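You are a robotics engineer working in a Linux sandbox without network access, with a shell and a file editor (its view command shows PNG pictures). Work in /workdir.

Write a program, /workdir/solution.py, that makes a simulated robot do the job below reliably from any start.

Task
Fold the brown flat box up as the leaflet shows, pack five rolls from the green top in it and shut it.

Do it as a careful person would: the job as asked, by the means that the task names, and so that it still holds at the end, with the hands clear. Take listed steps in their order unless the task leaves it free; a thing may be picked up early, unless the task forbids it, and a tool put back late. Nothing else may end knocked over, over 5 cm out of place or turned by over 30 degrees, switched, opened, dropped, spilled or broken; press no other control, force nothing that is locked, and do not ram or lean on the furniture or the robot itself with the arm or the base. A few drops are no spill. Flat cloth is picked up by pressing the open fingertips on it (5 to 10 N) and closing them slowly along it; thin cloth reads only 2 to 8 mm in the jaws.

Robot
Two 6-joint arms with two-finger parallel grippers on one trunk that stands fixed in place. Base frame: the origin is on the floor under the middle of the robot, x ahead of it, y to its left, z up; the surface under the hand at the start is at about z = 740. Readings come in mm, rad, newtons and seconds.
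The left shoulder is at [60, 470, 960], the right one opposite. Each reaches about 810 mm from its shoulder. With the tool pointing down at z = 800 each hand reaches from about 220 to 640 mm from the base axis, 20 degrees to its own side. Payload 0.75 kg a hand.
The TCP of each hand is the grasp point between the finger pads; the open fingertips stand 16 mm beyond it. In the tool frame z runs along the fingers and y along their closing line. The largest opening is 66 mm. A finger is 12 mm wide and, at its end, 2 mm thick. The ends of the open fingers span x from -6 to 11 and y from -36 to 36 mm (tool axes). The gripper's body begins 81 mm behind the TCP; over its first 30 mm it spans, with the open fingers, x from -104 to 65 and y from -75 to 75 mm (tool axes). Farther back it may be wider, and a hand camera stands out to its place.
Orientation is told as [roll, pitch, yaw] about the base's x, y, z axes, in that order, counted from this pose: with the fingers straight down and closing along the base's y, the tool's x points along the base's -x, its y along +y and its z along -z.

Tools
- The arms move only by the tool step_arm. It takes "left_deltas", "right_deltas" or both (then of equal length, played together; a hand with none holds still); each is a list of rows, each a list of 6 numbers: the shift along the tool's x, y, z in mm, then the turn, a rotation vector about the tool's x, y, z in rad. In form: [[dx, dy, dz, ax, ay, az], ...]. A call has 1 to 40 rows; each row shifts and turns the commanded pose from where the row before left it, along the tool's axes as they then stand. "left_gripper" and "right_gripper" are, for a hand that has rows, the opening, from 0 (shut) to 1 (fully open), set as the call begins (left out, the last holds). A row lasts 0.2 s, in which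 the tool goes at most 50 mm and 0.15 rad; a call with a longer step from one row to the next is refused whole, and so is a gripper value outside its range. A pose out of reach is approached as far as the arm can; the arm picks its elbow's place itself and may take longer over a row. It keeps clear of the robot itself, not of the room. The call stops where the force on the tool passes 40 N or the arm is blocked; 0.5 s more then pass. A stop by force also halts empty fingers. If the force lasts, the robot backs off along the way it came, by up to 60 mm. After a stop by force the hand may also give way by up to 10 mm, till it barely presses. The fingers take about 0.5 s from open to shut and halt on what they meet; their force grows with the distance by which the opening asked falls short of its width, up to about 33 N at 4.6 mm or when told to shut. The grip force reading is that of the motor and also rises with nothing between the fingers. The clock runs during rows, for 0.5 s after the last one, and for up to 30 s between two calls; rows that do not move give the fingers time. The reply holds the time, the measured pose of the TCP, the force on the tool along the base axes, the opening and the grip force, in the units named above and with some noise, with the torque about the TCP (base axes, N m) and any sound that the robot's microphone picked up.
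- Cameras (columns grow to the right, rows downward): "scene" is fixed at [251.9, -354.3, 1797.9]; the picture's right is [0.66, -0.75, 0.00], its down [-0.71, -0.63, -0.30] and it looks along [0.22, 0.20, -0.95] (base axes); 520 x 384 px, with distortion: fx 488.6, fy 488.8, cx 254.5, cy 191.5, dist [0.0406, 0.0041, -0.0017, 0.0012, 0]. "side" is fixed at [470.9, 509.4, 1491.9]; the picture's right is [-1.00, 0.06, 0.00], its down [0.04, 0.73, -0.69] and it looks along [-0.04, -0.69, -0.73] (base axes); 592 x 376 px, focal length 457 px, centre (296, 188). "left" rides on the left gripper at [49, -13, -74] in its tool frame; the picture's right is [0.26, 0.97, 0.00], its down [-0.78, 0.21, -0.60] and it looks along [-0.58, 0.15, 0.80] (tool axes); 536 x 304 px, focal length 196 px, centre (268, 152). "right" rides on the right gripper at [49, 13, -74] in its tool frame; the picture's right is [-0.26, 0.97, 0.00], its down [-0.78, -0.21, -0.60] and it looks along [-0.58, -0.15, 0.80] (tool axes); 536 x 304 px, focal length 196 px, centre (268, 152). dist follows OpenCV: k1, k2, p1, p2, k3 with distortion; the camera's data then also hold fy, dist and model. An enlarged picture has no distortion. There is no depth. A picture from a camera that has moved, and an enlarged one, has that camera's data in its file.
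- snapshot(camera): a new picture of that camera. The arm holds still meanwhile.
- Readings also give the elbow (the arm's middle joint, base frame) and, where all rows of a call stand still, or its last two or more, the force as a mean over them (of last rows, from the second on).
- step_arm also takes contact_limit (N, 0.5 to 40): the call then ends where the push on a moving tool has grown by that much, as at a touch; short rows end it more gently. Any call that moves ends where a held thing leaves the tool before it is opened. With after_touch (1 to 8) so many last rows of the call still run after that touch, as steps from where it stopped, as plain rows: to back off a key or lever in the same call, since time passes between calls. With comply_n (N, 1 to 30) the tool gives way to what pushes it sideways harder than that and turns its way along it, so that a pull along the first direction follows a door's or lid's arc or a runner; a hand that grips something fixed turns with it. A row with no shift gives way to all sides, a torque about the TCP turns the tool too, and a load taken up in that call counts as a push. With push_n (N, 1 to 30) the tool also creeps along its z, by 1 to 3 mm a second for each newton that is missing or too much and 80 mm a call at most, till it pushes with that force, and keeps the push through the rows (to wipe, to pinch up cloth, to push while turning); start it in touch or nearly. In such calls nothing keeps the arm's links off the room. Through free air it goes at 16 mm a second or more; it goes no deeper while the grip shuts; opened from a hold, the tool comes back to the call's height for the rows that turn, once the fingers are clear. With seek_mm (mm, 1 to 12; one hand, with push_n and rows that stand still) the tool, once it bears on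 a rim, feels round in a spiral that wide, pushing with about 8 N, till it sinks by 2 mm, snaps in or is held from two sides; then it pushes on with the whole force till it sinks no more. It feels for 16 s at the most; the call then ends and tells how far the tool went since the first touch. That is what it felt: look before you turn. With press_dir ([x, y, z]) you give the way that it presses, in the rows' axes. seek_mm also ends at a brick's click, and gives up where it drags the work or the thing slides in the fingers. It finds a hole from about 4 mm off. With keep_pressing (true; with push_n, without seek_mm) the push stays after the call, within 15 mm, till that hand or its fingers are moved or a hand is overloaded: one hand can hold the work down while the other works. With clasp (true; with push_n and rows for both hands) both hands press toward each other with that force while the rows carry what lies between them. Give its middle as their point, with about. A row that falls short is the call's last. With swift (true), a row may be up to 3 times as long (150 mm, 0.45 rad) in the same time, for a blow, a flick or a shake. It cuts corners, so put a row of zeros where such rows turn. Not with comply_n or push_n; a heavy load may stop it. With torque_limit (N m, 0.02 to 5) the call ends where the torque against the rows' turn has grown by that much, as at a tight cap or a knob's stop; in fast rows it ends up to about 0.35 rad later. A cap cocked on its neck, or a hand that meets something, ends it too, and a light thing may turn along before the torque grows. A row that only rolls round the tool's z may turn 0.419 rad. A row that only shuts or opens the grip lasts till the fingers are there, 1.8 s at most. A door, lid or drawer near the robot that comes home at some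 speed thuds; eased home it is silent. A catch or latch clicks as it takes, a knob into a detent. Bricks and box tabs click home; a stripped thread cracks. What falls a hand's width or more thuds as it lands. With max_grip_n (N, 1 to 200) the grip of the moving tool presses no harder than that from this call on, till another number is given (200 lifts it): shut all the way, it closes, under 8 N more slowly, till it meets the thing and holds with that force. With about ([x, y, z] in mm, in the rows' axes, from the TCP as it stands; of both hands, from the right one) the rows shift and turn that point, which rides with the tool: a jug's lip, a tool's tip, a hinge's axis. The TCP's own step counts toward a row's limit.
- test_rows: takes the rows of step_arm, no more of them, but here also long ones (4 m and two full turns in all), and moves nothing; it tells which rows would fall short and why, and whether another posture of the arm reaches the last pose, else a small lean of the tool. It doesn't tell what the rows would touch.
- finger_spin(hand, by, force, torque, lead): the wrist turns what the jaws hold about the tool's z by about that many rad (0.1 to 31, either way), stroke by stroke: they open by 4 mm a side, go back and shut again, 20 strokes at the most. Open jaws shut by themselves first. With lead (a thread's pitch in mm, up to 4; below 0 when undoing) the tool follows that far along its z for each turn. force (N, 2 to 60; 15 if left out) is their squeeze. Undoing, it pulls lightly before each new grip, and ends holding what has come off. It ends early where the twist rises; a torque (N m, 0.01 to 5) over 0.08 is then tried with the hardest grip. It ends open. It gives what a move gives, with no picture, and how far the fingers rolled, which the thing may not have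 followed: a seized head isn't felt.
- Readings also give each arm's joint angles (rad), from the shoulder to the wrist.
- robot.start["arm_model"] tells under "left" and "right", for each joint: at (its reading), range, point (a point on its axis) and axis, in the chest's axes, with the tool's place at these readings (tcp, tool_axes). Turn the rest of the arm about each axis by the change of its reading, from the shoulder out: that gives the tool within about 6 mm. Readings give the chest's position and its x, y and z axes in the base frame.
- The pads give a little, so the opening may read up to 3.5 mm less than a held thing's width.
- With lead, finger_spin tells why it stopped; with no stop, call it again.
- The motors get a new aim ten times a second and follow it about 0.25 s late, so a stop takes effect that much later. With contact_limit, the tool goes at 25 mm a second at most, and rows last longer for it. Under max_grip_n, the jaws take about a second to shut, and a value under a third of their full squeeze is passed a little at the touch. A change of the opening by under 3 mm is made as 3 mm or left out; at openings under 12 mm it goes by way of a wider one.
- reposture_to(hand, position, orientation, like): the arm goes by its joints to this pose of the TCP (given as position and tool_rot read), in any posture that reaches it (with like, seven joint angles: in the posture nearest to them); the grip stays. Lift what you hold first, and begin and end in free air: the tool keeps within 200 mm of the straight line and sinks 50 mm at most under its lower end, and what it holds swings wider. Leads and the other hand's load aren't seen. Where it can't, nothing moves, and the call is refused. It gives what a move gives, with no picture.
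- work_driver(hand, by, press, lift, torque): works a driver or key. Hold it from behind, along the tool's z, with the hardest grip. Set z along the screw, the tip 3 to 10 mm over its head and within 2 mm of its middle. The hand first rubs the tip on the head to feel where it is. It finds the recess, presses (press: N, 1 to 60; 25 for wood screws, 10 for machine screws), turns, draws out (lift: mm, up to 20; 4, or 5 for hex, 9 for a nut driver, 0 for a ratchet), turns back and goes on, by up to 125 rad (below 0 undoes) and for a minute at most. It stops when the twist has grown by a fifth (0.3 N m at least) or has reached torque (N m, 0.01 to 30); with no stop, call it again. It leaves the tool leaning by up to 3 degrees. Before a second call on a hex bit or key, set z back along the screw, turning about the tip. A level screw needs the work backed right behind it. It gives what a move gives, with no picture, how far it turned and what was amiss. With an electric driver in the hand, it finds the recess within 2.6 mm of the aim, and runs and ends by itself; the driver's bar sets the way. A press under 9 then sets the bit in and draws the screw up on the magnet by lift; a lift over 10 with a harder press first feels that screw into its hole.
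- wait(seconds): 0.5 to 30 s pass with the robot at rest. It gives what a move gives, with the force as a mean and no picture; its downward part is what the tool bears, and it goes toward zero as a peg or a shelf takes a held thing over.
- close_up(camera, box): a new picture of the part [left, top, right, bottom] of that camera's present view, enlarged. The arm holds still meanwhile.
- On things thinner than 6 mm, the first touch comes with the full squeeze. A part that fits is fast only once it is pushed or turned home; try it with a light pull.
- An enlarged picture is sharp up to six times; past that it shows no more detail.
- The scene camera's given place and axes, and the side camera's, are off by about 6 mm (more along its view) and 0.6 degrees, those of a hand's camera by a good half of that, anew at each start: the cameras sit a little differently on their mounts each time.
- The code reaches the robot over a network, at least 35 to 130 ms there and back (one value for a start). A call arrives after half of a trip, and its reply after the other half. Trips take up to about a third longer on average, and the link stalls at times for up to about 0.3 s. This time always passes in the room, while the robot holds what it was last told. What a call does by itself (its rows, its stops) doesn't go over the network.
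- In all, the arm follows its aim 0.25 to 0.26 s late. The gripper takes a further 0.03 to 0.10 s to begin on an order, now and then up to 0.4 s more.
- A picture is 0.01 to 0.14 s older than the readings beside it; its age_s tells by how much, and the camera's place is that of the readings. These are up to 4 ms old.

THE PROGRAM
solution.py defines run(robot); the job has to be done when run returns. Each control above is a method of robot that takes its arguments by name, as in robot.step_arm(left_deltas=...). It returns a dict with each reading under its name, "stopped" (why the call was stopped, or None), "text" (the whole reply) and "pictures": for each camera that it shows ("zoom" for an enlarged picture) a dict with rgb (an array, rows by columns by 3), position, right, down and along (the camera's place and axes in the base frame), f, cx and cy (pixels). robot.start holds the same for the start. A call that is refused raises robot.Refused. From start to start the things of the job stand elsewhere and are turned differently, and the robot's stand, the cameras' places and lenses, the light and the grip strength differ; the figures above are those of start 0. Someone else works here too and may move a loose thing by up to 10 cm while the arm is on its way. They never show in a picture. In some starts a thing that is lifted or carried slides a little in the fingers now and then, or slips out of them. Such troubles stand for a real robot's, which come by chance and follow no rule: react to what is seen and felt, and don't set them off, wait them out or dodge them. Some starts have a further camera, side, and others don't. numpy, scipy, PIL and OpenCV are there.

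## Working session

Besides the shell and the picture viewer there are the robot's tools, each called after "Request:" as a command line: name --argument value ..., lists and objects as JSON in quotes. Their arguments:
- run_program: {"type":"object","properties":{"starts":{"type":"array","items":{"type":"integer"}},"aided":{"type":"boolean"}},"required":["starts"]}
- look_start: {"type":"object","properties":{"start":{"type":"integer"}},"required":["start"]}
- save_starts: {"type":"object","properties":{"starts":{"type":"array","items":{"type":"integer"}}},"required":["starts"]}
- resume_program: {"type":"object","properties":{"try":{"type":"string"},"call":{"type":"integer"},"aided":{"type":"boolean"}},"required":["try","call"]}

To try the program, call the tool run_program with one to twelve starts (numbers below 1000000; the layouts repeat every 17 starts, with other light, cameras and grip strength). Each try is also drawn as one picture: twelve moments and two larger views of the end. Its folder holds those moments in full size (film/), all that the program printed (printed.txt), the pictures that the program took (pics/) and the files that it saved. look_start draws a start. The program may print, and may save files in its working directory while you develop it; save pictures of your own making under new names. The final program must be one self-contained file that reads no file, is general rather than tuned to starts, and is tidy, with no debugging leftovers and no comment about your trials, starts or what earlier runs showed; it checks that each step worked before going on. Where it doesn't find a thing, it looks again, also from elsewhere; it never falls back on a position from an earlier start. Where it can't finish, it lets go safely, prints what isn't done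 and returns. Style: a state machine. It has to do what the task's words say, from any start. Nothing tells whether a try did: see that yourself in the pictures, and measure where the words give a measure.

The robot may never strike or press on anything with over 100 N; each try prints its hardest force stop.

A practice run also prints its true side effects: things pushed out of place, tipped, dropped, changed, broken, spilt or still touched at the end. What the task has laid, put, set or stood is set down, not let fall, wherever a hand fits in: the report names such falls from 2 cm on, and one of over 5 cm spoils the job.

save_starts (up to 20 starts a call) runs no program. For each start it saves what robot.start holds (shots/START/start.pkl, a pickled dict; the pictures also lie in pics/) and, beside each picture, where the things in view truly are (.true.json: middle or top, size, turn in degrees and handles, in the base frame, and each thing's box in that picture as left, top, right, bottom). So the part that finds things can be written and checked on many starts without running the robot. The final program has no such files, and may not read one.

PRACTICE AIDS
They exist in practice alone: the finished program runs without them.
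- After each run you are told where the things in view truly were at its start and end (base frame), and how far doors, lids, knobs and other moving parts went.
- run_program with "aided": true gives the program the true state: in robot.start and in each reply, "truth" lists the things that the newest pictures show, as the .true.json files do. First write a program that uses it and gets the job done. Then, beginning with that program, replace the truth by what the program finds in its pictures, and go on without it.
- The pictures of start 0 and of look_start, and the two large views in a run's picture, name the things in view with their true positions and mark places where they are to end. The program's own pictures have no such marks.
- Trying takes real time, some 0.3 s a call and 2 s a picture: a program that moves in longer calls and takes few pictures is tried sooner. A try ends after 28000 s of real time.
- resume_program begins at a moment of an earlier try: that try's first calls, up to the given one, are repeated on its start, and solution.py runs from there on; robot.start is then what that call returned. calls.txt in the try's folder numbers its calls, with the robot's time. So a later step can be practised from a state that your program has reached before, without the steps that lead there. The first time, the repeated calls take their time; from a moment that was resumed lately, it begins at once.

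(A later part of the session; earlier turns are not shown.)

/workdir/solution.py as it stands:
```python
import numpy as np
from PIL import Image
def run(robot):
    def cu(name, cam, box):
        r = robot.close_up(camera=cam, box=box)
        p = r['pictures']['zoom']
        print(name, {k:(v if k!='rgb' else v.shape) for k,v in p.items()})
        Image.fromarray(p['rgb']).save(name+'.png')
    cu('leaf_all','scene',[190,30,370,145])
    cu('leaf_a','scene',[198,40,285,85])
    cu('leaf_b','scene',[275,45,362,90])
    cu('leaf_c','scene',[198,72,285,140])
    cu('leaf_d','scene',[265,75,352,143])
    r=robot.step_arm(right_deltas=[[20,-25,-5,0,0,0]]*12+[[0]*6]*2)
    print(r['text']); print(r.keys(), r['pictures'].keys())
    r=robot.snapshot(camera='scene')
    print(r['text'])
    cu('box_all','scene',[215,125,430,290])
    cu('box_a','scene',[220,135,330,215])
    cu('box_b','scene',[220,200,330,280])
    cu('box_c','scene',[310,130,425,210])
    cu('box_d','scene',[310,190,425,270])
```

```bash
cd /workdir; ls -R runs/002_start4; cat runs/002_start4/calls.txt; cd runs/002_start4; python3 -c "
import cv2,numpy as np
L=lambda n:cv2.resize(cv2.imread(n+'.png'),(780,577),interpolation=cv2.INTER_CUBIC)
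cv2.imwrite('/workdir/tmp/a.png',np.vstack([np.hstack([L('leaf_a'),L('leaf_b')]),np.hstack([L('leaf_c'),L('leaf_d')])]))
cv2.imwrite('/workdir/tmp/b.png',np.vstack([np.hstack([L('box_a'),L('box_c')]),np.hstack([L('box_b'),L('box_d')])]))
"
```

```text
runs/002_start4:
box_a.png
box_all.png
box_b.png
box_c.png
box_d.png
calls.txt
film
film.png
leaf_a.png
leaf_all.png
leaf_b.png
leaf_c.png
leaf_d.png
pics
printed.txt
solution.py

runs/002_start4/film:
00_0s.png
01_0s.png
02_0s.png
03_4s.png
04_4s.png
05_4s.png
06_4s.png
07_4s.png
08_4s.png
09_5s.png
10_5s.png
11_5s.png

runs/002_start4/pics:
000_left.json
000_left.png
000_right.json
000_right.png
000_scene.json
000_scene.png
000_side.json
000_side.png
001_zoom.json
001_zoom.png
002_zoom.json
002_zoom.png
003_zoom.json
003_zoom.png
004_zoom.json
004_zoom.png
005_zoom.json
005_zoom.png
007_scene.json
007_scene.png
008_zoom.json
008_zoom.png
009_zoom.json
009_zoom.png
010_zoom.json
010_zoom.png
011_zoom.json
011_zoom.png
012_zoom.json
012_zoom.png
1 0.1 s close_up
2 0.2 s close_up
3 0.4 s close_up
4 0.6 s close_up
5 0.7 s close_up
6 4.2 s step_arm
7 4.3 s snapshot
8 4.3 s close_up
9 4.5 s close_up
10 4.7 s close_up
11 4.8 s close_up
12 5.0 s close_up
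```

View /workdir/tmp/a.png

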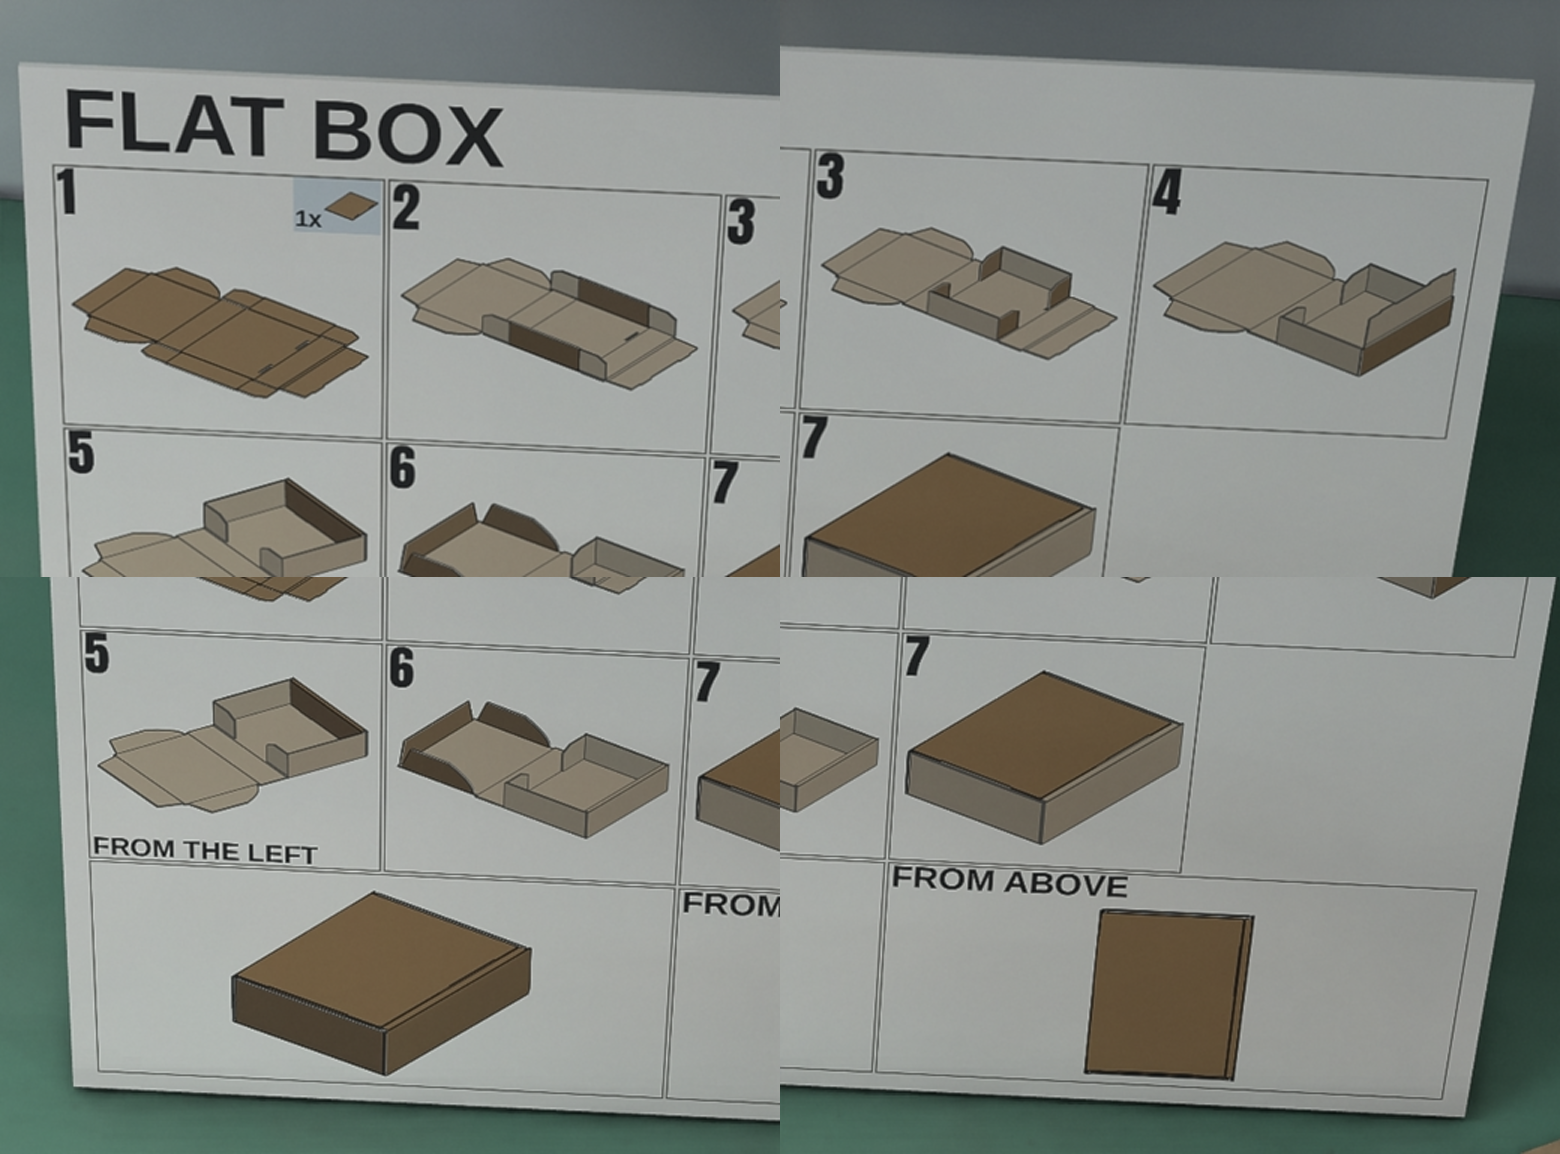

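View /workdir/tmp/b.png

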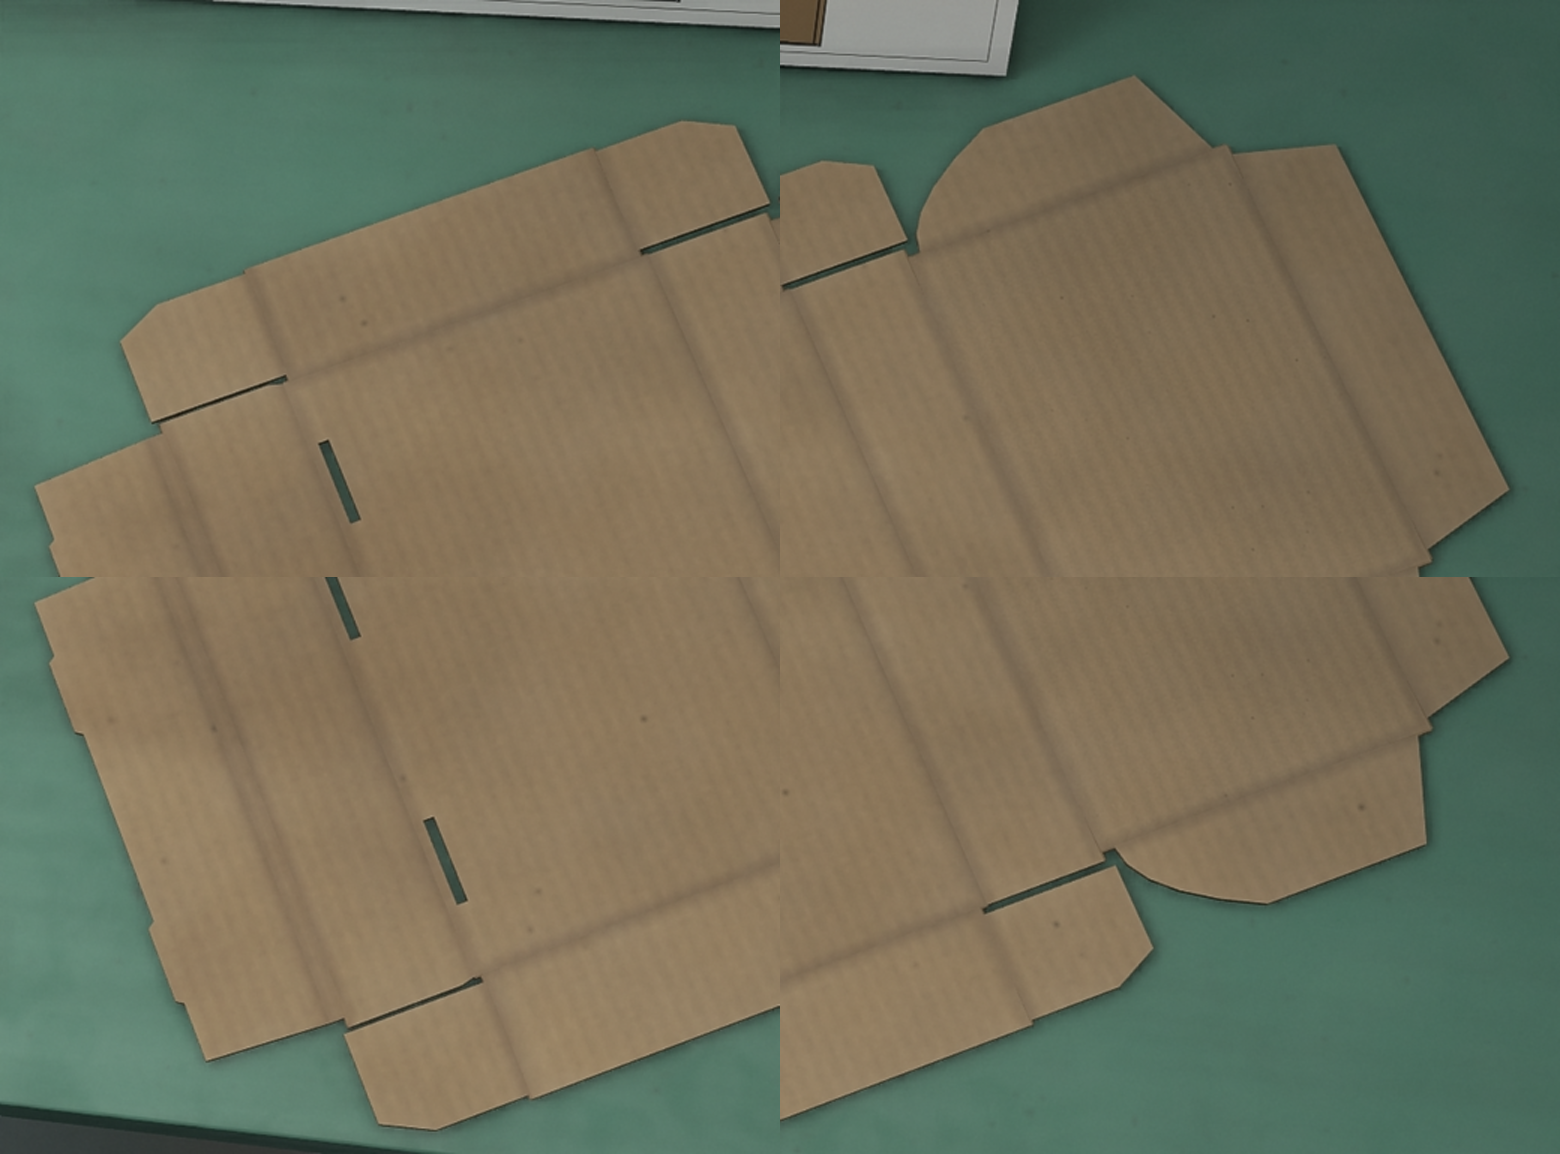

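View /workdir/runs/002_start4/film.png

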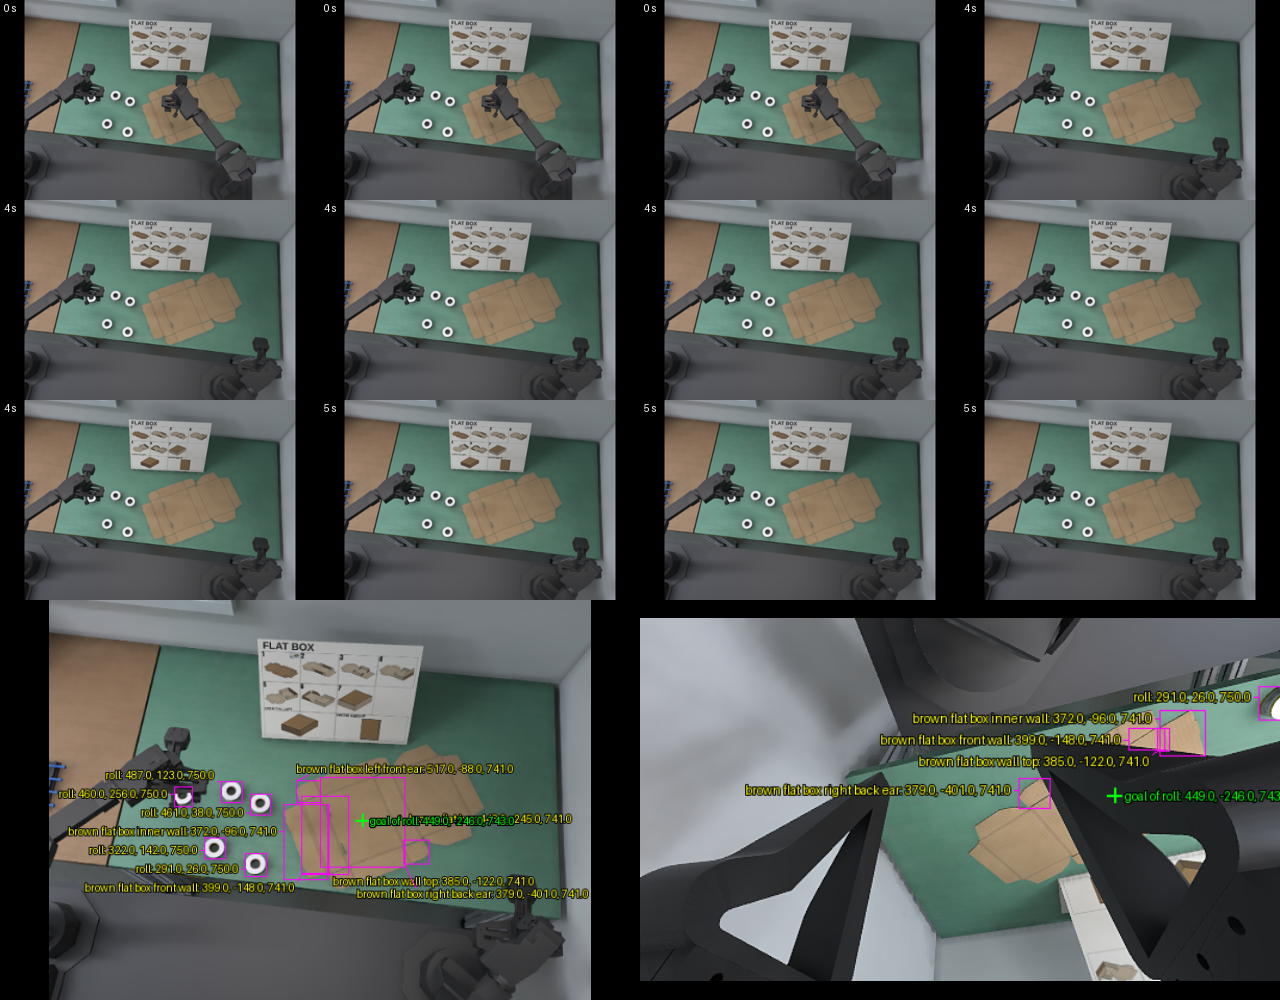

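```bash
cd /workdir; python3 -c "
import importlib
for m in ['mujoco','matplotlib','numba','sklearn','torch','skimage','scipy','cv2','PIL','numpy']:
    try: print(m, importlib.import_module(m).__version__)
    except Exception as e: print(m,'NO')
"; which gcc g++ cc; cat runs/002_start4/printed.txt | head -30
cat > lib0.py <<'EOF'
import numpy as np, pickle, math
from PIL import Image
from scipy.spatial.transform import Rotation as Rot
R0 = np.diag([-1.,1.,-1.])
def rot_of(rpy): return Rot.from_euler('xyz', rpy).as_matrix() @ R0
def rpy_of(R): return Rot.from_matrix(R @ R0).as_euler('xyz')
def pose_of(r, h): return np.array(r[h+'_position'], float), rot_of(r[h+'_tool_rot'])
def rows_between(p0, Ra, p1, Rb, step=30., turn=0.12, n=None):
    rv = Rot.from_matrix(Ra.T @ Rb).as_rotvec()
    if n is None: n = max(1, math.ceil(np.linalg.norm(p1-p0)/step), math.ceil(np.linalg.norm(rv)/turn))
    rows=[]; R=Ra
    for i in range(n):
        rows.append(list(map(float, R.T@(p1-p0)/n))+list(map(float, rv/n)))
        R = R @ Rot.from_rotvec(rv/n).as_matrix()
    return rows
EOF
cat lib0.py > solution.py; cat >> solution.py <<'EOF'
def run(robot):
    S={'r':robot.start}
    cmd={h:pose_of(robot.start,h) for h in ('left','right')}
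    log=[]
    def go(h,p,R,g=None):
        p=np.array(p,float)
        rows=rows_between(*cmd[h],p,R)+[[0.]*6]*3
        kw={h+'_deltas':rows}
        if g is not None: kw[h+'_gripper']=g
        r=robot.step_arm(**kw); S['r']=r; cmd[h]=(p,R)
        pm,Rm=pose_of(r,h)
        print(h,r['t'],r['stopped'],np.round(pm-p,1),np.round(np.degrees(Rot.from_matrix(Rm@R.T).as_rotvec()),2),r[h+'_joint angles'],r[h+'_mean force'], r[h+'_width'])
    def cu(name,cam,P,half):
        c=robot.start['pictures'][cam]
        d=np.array(P)-c['position']; z=d@c['along']
        u=c['cx']+c['f']*(d@c['right'])/z; v=c['cy']+c['f']*(d@c['down'])/z
        hp=half*c['f']/z
        r=robot.close_up(camera=cam,box=[int(u-hp*1.35),int(v-hp),int(u+hp*1.35),int(v+hp)])
        log.append((name,r,S['r']))
        Image.fromarray(r['pictures']['zoom']['rgb']).save(name+'.png')
    go('left',[300,400,1050],R0)
    P=np.array([430,-100,1080.])
    # pointing +y, closing along x
    Ra=np.array([[0,-1,0],[0,0,1],[-1,0,0.]])
    Ra=rot_of([0,-np.pi/2,np.pi/2])
    print(Ra)
    go('right',P,Ra,1.0)
    cu('g0','scene',P-Ra[:,2]*60,110)
    cu('g0t','scene',P-Ra[:,2]*20,50)
    go('right',P,Ra,0.0)
    cu('g1','scene',P-Ra[:,2]*60,110)
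    cu('g1t','scene',P-Ra[:,2]*20,50)
    Rb=Ra@Rot.from_rotvec([0,0,np.pi/2]).as_matrix()
    go('right',P,Rb,0.0)
    cu('g2','scene',P-Ra[:,2]*60,110)
    cu('g2t','scene',P-Ra[:,2]*20,50)
    go('right',P,Rb,1.0)
    cu('g3','scene',P-Ra[:,2]*60,110)
    cu('g3t','scene',P-Ra[:,2]*20,50)
    print(S['r']['text'])
    pickle.dump(log,open('log.pkl','wb'))
EOF
```

```text
mujoco 3.10.0
matplotlib NO
numba NO
sklearn NO
torch NO
skimage NO
scipy 1.16.1
cv2 4.12.0
PIL 12.3.0
numpy 2.3.5
leaf_all {'position': array([   7.3, -160.9, 2158.9]), 'right': array([ 0.1089, -0.9941,  0.    ]), 'down': array([-0.9395, -0.1029, -0.3267]), 'along': array([ 0.3247,  0.0356, -0.9451]), 'f': 1490.5, 'cx': 186.6, 'cy': 491.9, 'age_s': 0.111, 'rgb': (385, 520, 3)}
leaf_a {'position': array([   7.3, -160.9, 2158.9]), 'right': array([ 0.1089, -0.9941,  0.    ]), 'down': array([-0.9395, -0.1029, -0.3267]), 'along': array([ 0.3247,  0.0356, -0.9451]), 'f': 3084.1, 'cx': 338.0, 'cy': 961.8, 'age_s': 0.104, 'rgb': (385, 520, 3)}
leaf_b {'position': array([   7.3, -160.9, 2158.9]), 'right': array([ 0.1089, -0.9941,  0.    ]), 'down': array([-0.9395, -0.1029, -0.3267]), 'along': array([ 0.3247,  0.0356, -0.9451]), 'f': 3089.9, 'cx': -122.4, 'cy': 932.8, 'age_s': 0.107, 'rgb': (385, 520, 3)}
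leaf_c {'position': array([   7.3, -160.9, 2158.9]), 'right': array([ 0.1089, -0.9941,  0.    ]), 'down': array([-0.9395, -0.1029, -0.3267]), 'along': array([ 0.3247,  0.0356, -0.9451]), 'f': 2928.3, 'cx': 334.0, 'cy': 677.4, 'age_s': 0.1, 'rgb': (385, 520, 3)}
leaf_d {'position': array([   7.3, -160.9, 2158.9]), 'right': array([ 0.1089, -0.9941,  0.    ]), 'down': array([-0.9395, -0.1029, -0.3267]), 'along': array([ 0.3247,  0.0356, -0.9451]), 'f': 2924.8, 'cx': -46.2, 'cy': 659.5, 'age_s': 0.092, 'rgb': (385, 520, 3)}
t: 4.2
left_position: [376.6, 182.7, 1002.9]
left_tool_rot: [0.007, 0.005, 0.0]
left_ft_force: [1.9, -0.9, 0.7]
left_mean force: [1.41, -1.2, 1.29]
left_ft_torque: [0.11, 0.21, 0.02]
left_width: 66.1
left_grasp_force: 0.0
left_joint angles: [0.738, 0.248, 0.0, 1.435, -0.002, 1.468, 0.737]
left_elbow: [157.1, 382.1, 1235.9]
right_position: [119.3, -516.4, 1087.1]
right_tool_rot: [0.009, -0.002, 0.002]
right_ft_force: [3.4, -0.8, -1.6]
right_mean force: [2.67, -2.69, -0.88]
right_ft_torque: [-0.27, -0.22, -0.06]
right_width: 66.1
right_grasp_force: 0.1
right_joint angles: [-0.686, -0.937, 0.0, 2.164, 0.009, 1.918, -0.684]
right_elbow: [-100.0, -339.0, 1185.9]
right joints allow a turn about the tool's z of: [3.665, -2.269]
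chest position: [0.0, 0.1, 960.2]
chest axes: [[1.0, 0.0, 0.0], [0.0, 1.0, 0.0], [0.0, 0.0, 1.0]]
dict_keys(['stopped', 'text', 't', 'left_position', 'left_tool_rot', 'left_ft_force', 'left_mean force', 'left_ft_torque', 'left_width', 'left_grasp_force', 'left_joint angles', 'left_elbow', 'right_position', 'right_tool_rot', 'right_ft_force', 'right_mean force', 'right_ft_torque', 'right_width', 'right_grasp_force', 'right_joint angles', 'right_elbow', "right joints allow a turn about the tool's z of", 'chest position', 'chest axes', 'truth', 'pictures']) dict_keys([])
taken
box_all {'position': array([   7.3, -160.9, 2158.9]), 'right': array([ 0.1089, -0.9941,  0.    ]), 'down': array([-0.9395, -0.1029, -0.3267]), 'along': array([ 0.3247,  0.0356, -0.9451]), 'f': 1203.1, 'cx': 102.1, 'cy': 155.1, 'age_s': 0.093, 'rgb': (385, 520, 3)}which: no gcc in (/usr/local/sbin:/usr/local/bin:/usr/sbin:/usr/bin:/sbin:/bin)
which: no g++ in (/usr/local/sbin:/usr/local/bin:/usr/sbin:/usr/bin:/sbin:/bin)
which: no cc in (/usr/local/sbin:/usr/local/bin:/usr/sbin:/usr/bin:/sbin:/bin)
```

Request:
run_program --starts '[15]'

```text
start 15: the program ran to its end; ended at 17 s after 13 calls; force stops 0; side effects: none; picture: runs/003_start15/film.png
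truly, at the start (base frame, mm): brown flat box middle [447.0, -162.0, 741.0], turned 175.0 degrees; roll middle [390.0, 80.0, 750.0], turned 10.0 degrees; brown flat box inside top [447.0, -164.0, 743.0], turned 175.0 degrees; roll middle [491.0, 111.0, 750.0], turned 85.0 degrees; roll middle [490.0, 195.0, 750.0], turned 30.0 degrees; roll middle [272.0, 44.0, 750.0], turned -88.0 degrees; roll middle [274.0, 173.0, 750.0], turned -52.0 degrees; brown flat box right side middle [314.0, -151.0, 741.0], turned to 0.0 degrees (shut 90.0, open 0.0); brown flat box right front ear middle [323.0, -44.0, 741.0], turned to -0.0 degrees (shut 90.0, open 0.0); brown flat box front wall middle [455.0, -54.0, 741.0], turned to -0.0 degrees (shut 90.0, open 0.0); brown flat box wall top middle [458.0, -24.0, 741.0], turned to -0.0 degrees (shut 90.0, open 0.0); brown flat box right back ear middle [305.0, -259.0, 741.0], turned to 0.0 degrees (shut 90.0, open 0.0); brown flat box inner wall middle [460.0, 5.0, 741.0], turned to -0.0 degrees (shut 90.0, open 0.0); brown flat box back wall middle [438.0, -270.0, 741.0], turned to -0.0 degrees (shut 90.0, open 0.0); brown flat box left side middle [579.0, -173.0, 741.0], turned to 0.0 degrees (shut 90.0, open 0.0); brown flat box left front ear middle [588.0, -66.0, 741.0], turned to -0.0 degrees (shut 90.0, open 0.0)
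truly, at the end (base frame, mm): brown flat box middle [447.0, -162.0, 741.0], turned 175.0 degrees; roll middle [390.0, 80.0, 750.0], turned 10.0 degrees; brown flat box inside top [447.0, -164.0, 743.0], turned 175.0 degrees; roll middle [491.0, 111.0, 750.0], turned 85.0 degrees; roll middle [490.0, 195.0, 750.0], turned 30.0 degrees; roll middle [272.0, 44.0, 750.0], turned -88.0 degrees; roll middle [274.0, 173.0, 750.0], turned -52.0 degrees; brown flat box front wall middle [455.0, -54.0, 741.0], turned to -0.0 degrees (shut 90.0, open 0.0); brown flat box wall top middle [458.0, -24.0, 741.0], turned to -0.0 degrees (shut 90.0, open 0.0); brown flat box right front ear middle [323.0, -44.0, 741.0], turned to -0.0 degrees (shut 90.0, open 0.0); brown flat box inner wall middle [460.0, 5.0, 741.0], turned to -0.0 degrees (shut 90.0, open 0.0); brown flat box right side middle [314.0, -151.0, 741.0], turned to 0.0 degrees (shut 90.0, open 0.0); hinge pin middle [339.0, 622.0, 759.0], turned -90.0 degrees; hinge pin middle [377.0, 622.0, 759.0], turned -90.0 degrees; brown flat box left front ear middle [588.0, -66.0, 741.0], turned to -0.0 degrees (shut 90.0, open 0.0); brown flat box back wall middle [438.0, -270.0, 741.0], turned to -0.0 degrees (shut 90.0, open 0.0)
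truly, parts that move: brown flat box right side turns from 90 (shut) to 0 (open) degrees: 0 at the start, 0 to 0 on the way, 0 at the end; brown flat box right front ear turns from 90 (shut) to 0 (open) degrees: -0 at the start, -0 to -0 on the way, -0 at the end; brown flat box front wall turns from 90 (shut) to 0 (open) degrees: -0 at the start, -0 to -0 on the way, -0 at the end; brown flat box wall top turns from 90 (shut) to 0 (open) degrees: -0 at the start, -0 to -0 on the way, -0 at the end; brown flat box right back ear turns from 90 (shut) to 0 (open) degrees: 0 at the start, 0 to 0 on the way, 0 at the end; brown flat box inner wall turns from 90 (shut) to 0 (open) degrees: -0 at the start, -0 to -0 on the way, -0 at the end; brown flat box back wall turns from 90 (shut) to 0 (open) degrees: -0 at the start, -0 to -0 on the way, -0 at the end; brown flat box left side turns from 90 (shut) to 0 (open) degrees: 0 at the start, 0 to 0 on the way, 0 at the end
left 2.8 None [ 2.4 -0.8 -1.1] [-0.29 -0.11  0.11] [0.279, -0.353, 0.0, 1.969, 0.005, 1.524, 0.279] [8.77, -3.51, 3.25] 65.9
[[ 0.00000000e+00 -1.00000000e+00  2.22044605e-16]
 [-2.22044605e-16  2.22044605e-16  1.00000000e+00]
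 [-1.00000000e+00  0.00000000e+00 -2.22044605e-16]]
right 7.7 None [-2.4 -1.6  2.3] [ 0.04 -0.1   0.02] [0.429, 0.291, 0.0, 1.794, 1.794, 1.199, -2.133] [-9.3, -3.53, 0.65] 65.9
right 10.0 None [-1.9 -1.5  2.8] [ 0.3  -0.14 -0.09] [0.429, 0.293, 0.0, 1.792, 1.798, 1.201, -2.133] [-7.62, -2.62, 0.63] 0.0
right 14.5 None [-1.5 -1.5  3.7] [ 0.41 -0.63  0.  ] [0.429, 0.295, 0.0, 1.791, 1.798, 1.204, -0.569] [-2.57, -1.01, 0.97] 0.0
right 16.8 None [-1.4 -1.5  3.8] [ 0.47 -0.52  0.  ] [0.429, 0.295, 0.0, 1.791, 1.799, 1.204, -0.567] [-3.16, -1.03, 1.88] 65.9
t: 16.8
left_position: [300.7, 400.0, 1048.1]
left_tool_rot: [-0.005, 0.002, 0.002]
left_ft_force: [5.5, -1.9, -0.3]
left_mean force: [4.68, -1.89, 0.39]
left_ft_torque: [-0.01, -0.09, -0.01]
left_width: 65.9
left_grasp_force: 0.0
left_joint angles: [0.278, -0.356, 0.0, 1.974, 0.007, 1.525, 0.279]
left_elbow: [13.0, 483.0, 1262.0]
right_position: [428.6, -101.5, 1083.8]
right_tool_rot: [1.579, -0.009, 0.0]
right_ft_force: [-3.6, -0.9, 2.2]
right_mean force: [-3.16, -1.03, 1.88]
right_ft_torque: [-0.22, -0.05, -0.21]
right_width: 65.9
right_grasp_force: 0.1
right_joint angles: [0.429, 0.295, 0.0, 1.791, 1.799, 1.204, -0.567]
right_elbow: [191.2, -410.2, 1230.0]
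right joints allow a turn about the tool's z of: [3.491, -2.443]
chest position: [0.2, -0.1, 960.0]
chest axes: [[1.0, 0.0, 0.0], [0.0, 1.0, 0.0], [0.0, 0.0, 1.0]]
```

```bash
cd /workdir; cat > mont.py <<'EOF'
import sys,cv2,numpy as np
def mont(files,out,cols=2,w=780,gain=1.0):
    ims=[]
    for f in files:
        im=cv2.imread(f) if isinstance(f,str) else f
        h=int(round(im.shape[0]*w/im.shape[1]))
        im=cv2.resize(im,(w,h),interpolation=cv2.INTER_CUBIC if w>im.shape[1] else cv2.INTER_AREA)
        if gain!=1: im=(255*(im/255.)**(1/gain)).astype(np.uint8)
        if isinstance(f,str): cv2.putText(im,f.split('/')[-1][:-4],(4,16),0,0.55,(0,255,255),1,cv2.LINE_AA)
        ims.append(im)
    rows=[]
    for i in range(0,len(ims),cols):
        r=ims[i:i+cols]; H=max(x.shape[0] for x in r)
        r=[np.pad(x,((0,H-x.shape[0]),(0,0),(0,0))) for x in r]
        while len(r)<cols: r.append(r[0]*0)
        rows.append(np.hstack(r))
    cv2.imwrite(out,np.vstack(rows))
if __name__=='__main__':
    mont(sys.argv[4:],'/workdir/tmp/m.png',int(sys.argv[1]),int(sys.argv[2]),float(sys.argv[3]))
EOF
cd runs/003_start15; python3 /workdir/mont.py 2 700 1.8 g0.png g1.png g2.png g3.png g0t.png g1t.png
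```

```text
(no output)
```

View /workdir/tmp/m.png

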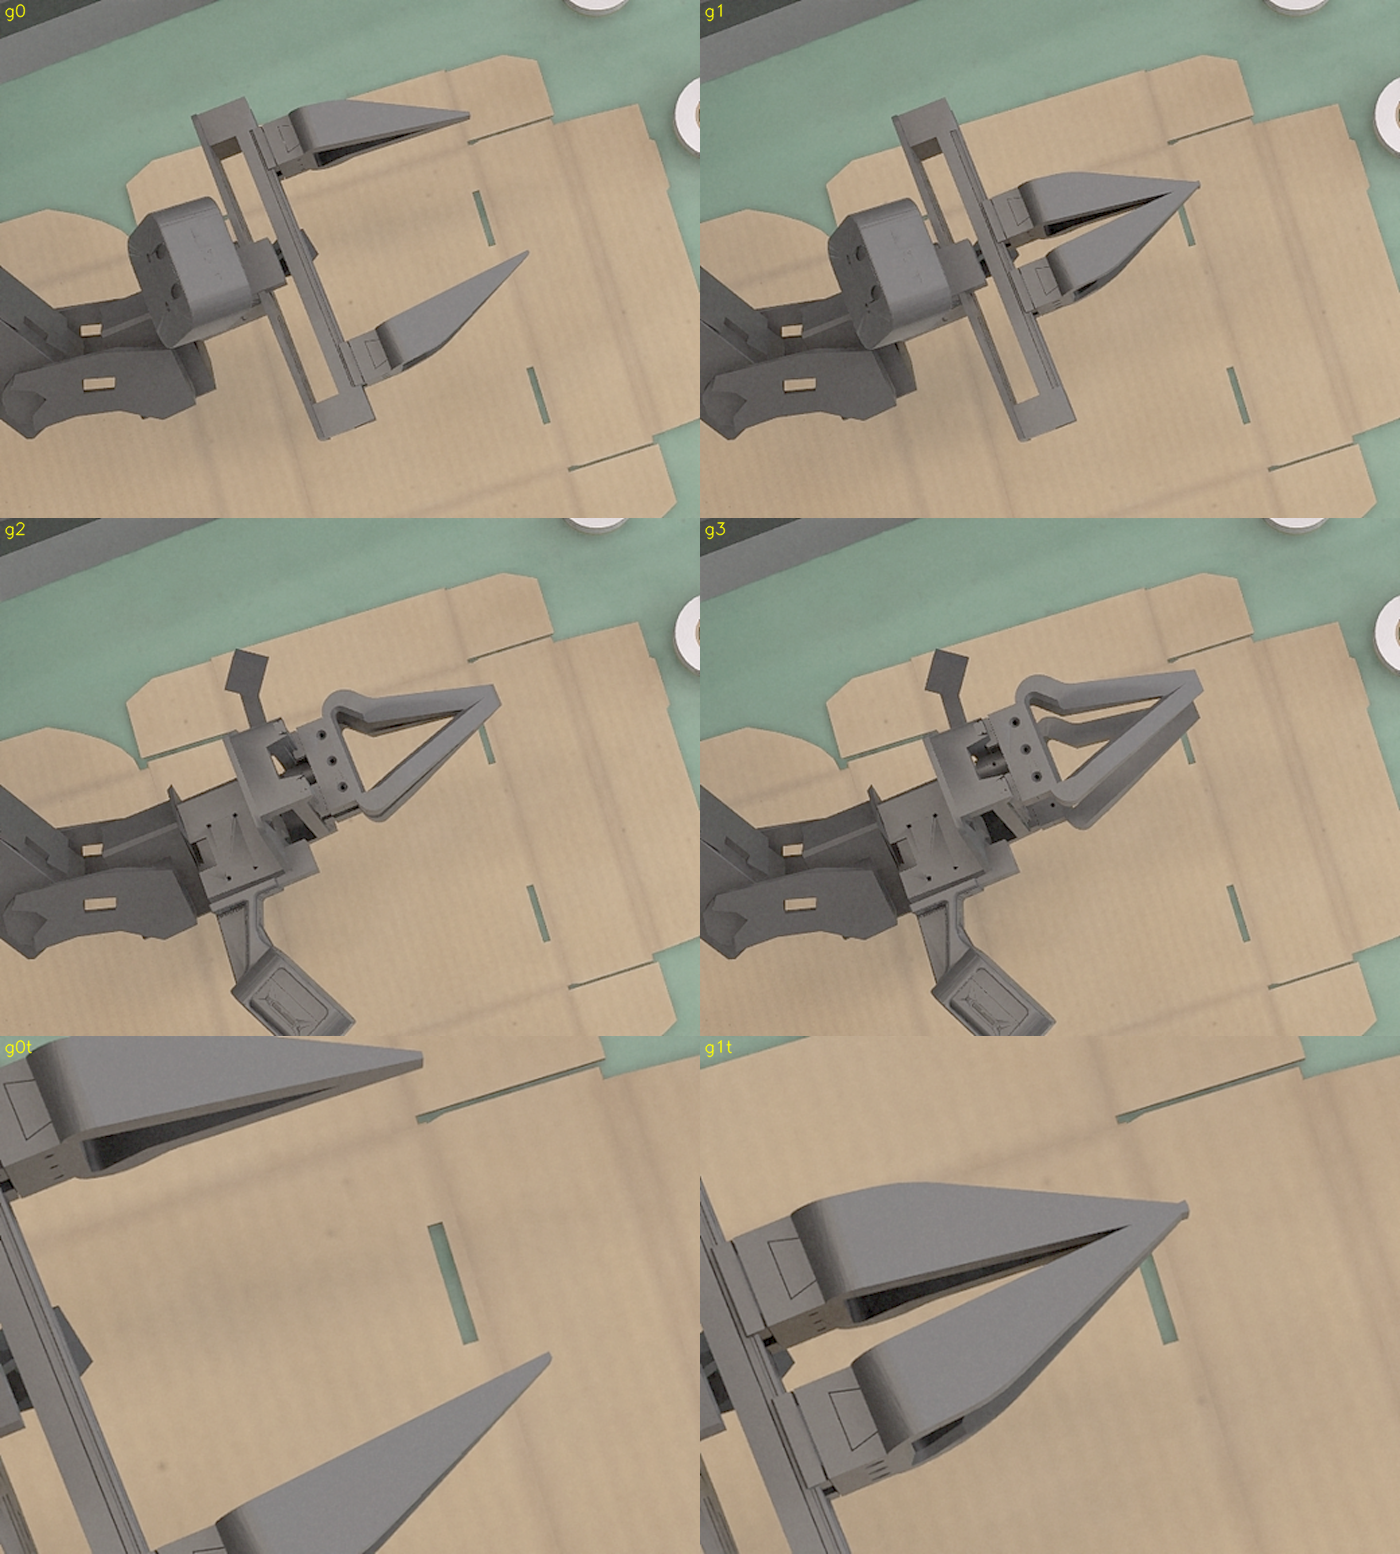

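```bash
cd /workdir; cat > rect.py <<'EOF'
import pickle,cv2,numpy as np
from lib0 import *
def proj(c,P):
    d=P-c['position']; z=d@c['along']
    return np.stack([c['cx']+c['f']*(d@c['right'])/z, c['cy']+c['f']*(d@c['down'])/z],-1)
def rect(c,O,A,B,ar,br,s,grid=10,gain=1.0):
    a,b=np.meshgrid(np.arange(ar[0],ar[1],1/s),np.arange(br[0],br[1],1/s))
    P=O+a[...,None]*A+b[...,None]*B
    uv=proj(c,P).astype(np.float32)-0.5
    im=cv2.remap(np.ascontiguousarray(c['rgb'][:,:,::-1]),uv[...,0],uv[...,1],cv2.INTER_CUBIC)
    im=(255*(im/255.)**(1/gain)).astype(np.uint8)
    if grid:
        ov=im.copy()
        for x in range(int(np.ceil(ar[0]/grid))*grid,int(ar[1]),grid):
            cv2.line(ov,(int((x-ar[0])*s),0),(int((x-ar[0])*s),im.shape[0]),(255,0,0) if x else (0,0,255),1)
            if x%(2*grid)==0: cv2.putText(im,str(x),(int((x-ar[0])*s)-10,12),0,0.4,(0,0,0),1); cv2.putText(ov,str(x),(int((x-ar[0])*s)-10,12),0,0.4,(0,0,0),1)
        for y in range(int(np.ceil(br[0]/grid))*grid,int(br[1]),grid):
            cv2.line(ov,(0,int((y-br[0])*s)),(im.shape[1],int((y-br[0])*s)),(255,0,0) if y else (0,0,255),1)
            if y%(2*grid)==0: cv2.putText(im,str(y),(0,int((y-br[0])*s)+4),0,0.4,(0,0,0),1); cv2.putText(ov,str(y),(0,int((y-br[0])*s)+4),0,0.4,(0,0,0),1)
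        im=cv2.addWeighted(im,0.75,ov,0.25,0)
    return im
if __name__=='__main__':
    log=pickle.load(open('runs/003_start15/log.pkl','rb'))
    out=[]
    for n,r,s in log:
        if n in('g0','g1','g2'):
            p,R=pose_of(s,'right'); c=r['pictures']['zoom']
            out.append(rect(c,p,R[:,2],R[:,1] if n!='g2' else R[:,0],(-160,35),(-100,100),4,gain=1.8))
    cv2.imwrite('tmp/m.png',np.hstack(out[1:]))
EOF
python3 rect.py
```

```text
(no output)
```

View /workdir/tmp/m.png

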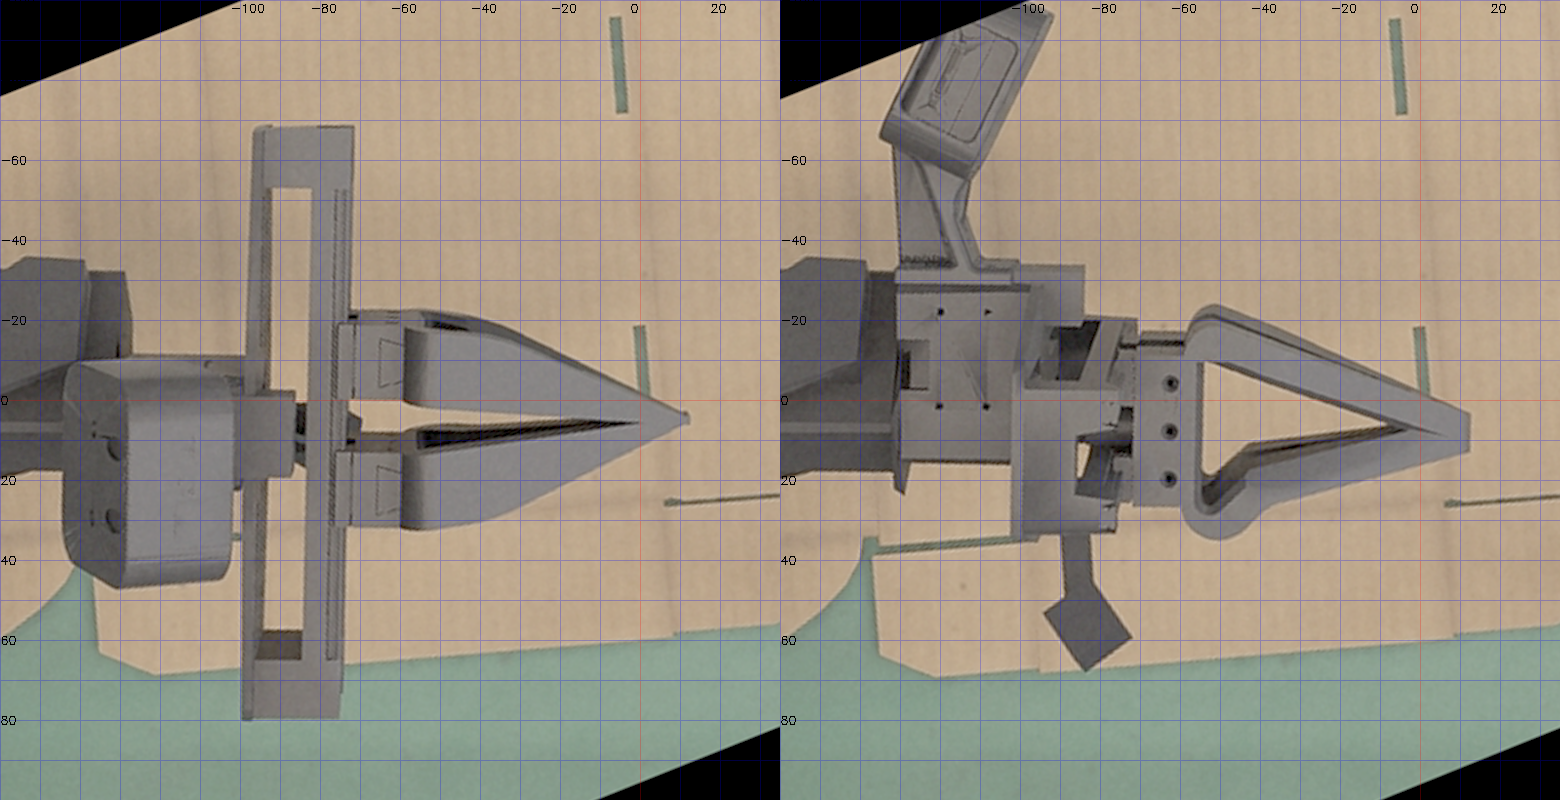

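```bash
cd /workdir; cat > rect2.py <<'EOF'
import json
from rect import *
def load(p):
    c=json.load(open(p+'.json')); c={k:(np.array(v) if isinstance(v,list) else v) for k,v in c.items()}
    c['rgb']=cv2.imread(p+'.png')[:,:,::-1]; return c
if __name__=='__main__':
    yaw=np.radians(-153+180)
    U=np.array([np.cos(yaw),np.sin(yaw),0]); V=np.array([-np.sin(yaw),np.cos(yaw),0])
    O=np.array([448,-245,743.])
    acc=None
    for i in (8,9,10,11,12):
        c=load(f'runs/002_start4/pics/{i:03d}_zoom')
        im=rect(c,O,V,U,(-360,215),(-180,180),2.7,grid=0,gain=1.3)
        m=cv2.erode((im.sum(2)>0).astype(np.uint8),np.ones((7,7)))>0
        if acc is None: acc=im
        acc[m]=im[m]
    cv2.imwrite('tmp/blank.png',acc)
    s=2.7;ar=(-360,215);br=(-180,180);ov=acc.copy()
    for x in range(-360,215,20):
        cv2.line(ov,(int((x-ar[0])*s),0),(int((x-ar[0])*s),2000),(255,0,0),1); cv2.putText(acc,str(x),(int((x-ar[0])*s)-10,12),0,0.4,(0,0,0),1)
    for y in range(-180,180,20):
        cv2.line(ov,(0,int((y-br[0])*s)),(2000,int((y-br[0])*s)),(255,0,0),1); cv2.putText(acc,str(y),(0,int((y-br[0])*s)+4),0,0.4,(0,0,0),1)
    cv2.imwrite('tmp/m.png',cv2.addWeighted(acc,0.8,ov,0.2,0))
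EOF
python3 rect2.py
python3 - <<'EOF'
import json,glob,numpy as np
from collections import defaultdict
D=defaultdict(list)
for s in range(17):
    th={}
    for f in glob.glob(f'/workdir/shots/{s}/pics/*.true.json'):
        for t in json.load(open(f))['things']:
            if t['name'].startswith('brown'): th[t['name']]=t
    b=th['brown flat box']; 
    l,r=th.get('brown flat box left side'),th.get('brown flat box right side')
    yaw=np.radians(b['yaw']+180)
    if l and r:
        d=np.array(l['centre'])-r['centre']; yaw=np.arctan2(d[1],d[0])
    R=np.array([[np.cos(yaw),np.sin(yaw),0],[-np.sin(yaw),np.cos(yaw),0],[0,0,1]])
    for n,t in th.items():
        for k in ('centre','pivot','top'):
            if k in t: D[n,k].append(R@(np.array(t[k])-b['centre']))
        if 'handles' in t: D[n,'h'].append(R@(np.array(t['handles'][0])-b['centre']))
for k,v in sorted(D.items()): print(k,len(v),np.round(np.mean(v,0),1))
EOF
```

```text
('brown flat box', 'centre') 17 [0. 0. 0.]
('brown flat box back wall', 'centre') 17 [-1.000e-01 -1.082e+02  0.000e+00]
('brown flat box back wall', 'pivot') 17 [ -0.  -81.6   0. ]
('brown flat box front wall', 'centre') 16 [  0.2 108.3   0. ]
('brown flat box front wall', 'pivot') 16 [-0.1 81.6  0. ]
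('brown flat box inner wall', 'centre') 14 [  0.  167.5   0. ]
('brown flat box inner wall', 'h') 14 [ -0.  185.8   0. ]
('brown flat box inner wall', 'pivot') 14 [ -0.  141.4   0. ]
('brown flat box inside', 'top') 17 [-0.1 -1.7  2. ]
('brown flat box left back ear', 'centre') 2 [ 133.  -107.1    0. ]
('brown flat box left back ear', 'h') 2 [ 122.7 -130.3    0. ]
('brown flat box left back ear', 'pivot') 2 [133.6 -78.1   0. ]
('brown flat box left front ear', 'centre') 13 [132.9 107.4   0. ]
('brown flat box left front ear', 'h') 13 [122.4 130.2   0. ]
('brown flat box left front ear', 'pivot') 13 [133.7  78.2   0. ]
('brown flat box left side', 'centre') 15 [ 1.332e+02 -1.000e-01  0.000e+00]
('brown flat box left side', 'pivot') 15 [106.6  -0.    0. ]
('brown flat box lid', 'centre') 3 [  -1.  -211.3    0. ]
('brown flat box lid', 'pivot') 3 [-1.000e-01 -1.344e+02  0.000e+00]
('brown flat box right back ear', 'centre') 17 [-133.2 -107.4    0. ]
('brown flat box right back ear', 'h') 17 [-128.7 -130.1    0. ]
('brown flat box right back ear', 'pivot') 17 [-133.8  -78.     0. ]
('brown flat box right front ear', 'centre') 16 [-132.9  107.6    0. ]
('brown flat box right front ear', 'h') 16 [-128.8  130.4    0. ]
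('brown flat box right front ear', 'pivot') 16 [-133.6   78.2    0. ]
('brown flat box right lid wing', 'centre') 3 [-122.6 -214.1    0. ]
('brown flat box right lid wing', 'h') 3 [-139.1 -226.6    0. ]
('brown flat box right lid wing', 'pivot') 3 [-102.1 -210.9    0. ]
('brown flat box right side', 'centre') 17 [-133.1    0.     0. ]
('brown flat box right side', 'pivot') 17 [-106.5   -0.     0. ]
('brown flat box wall top', 'centre') 15 [1.000e-01 1.381e+02 0.000e+00]
('brown flat box wall top', 'pivot') 15 [1.000e-01 1.345e+02 0.000e+00]
```

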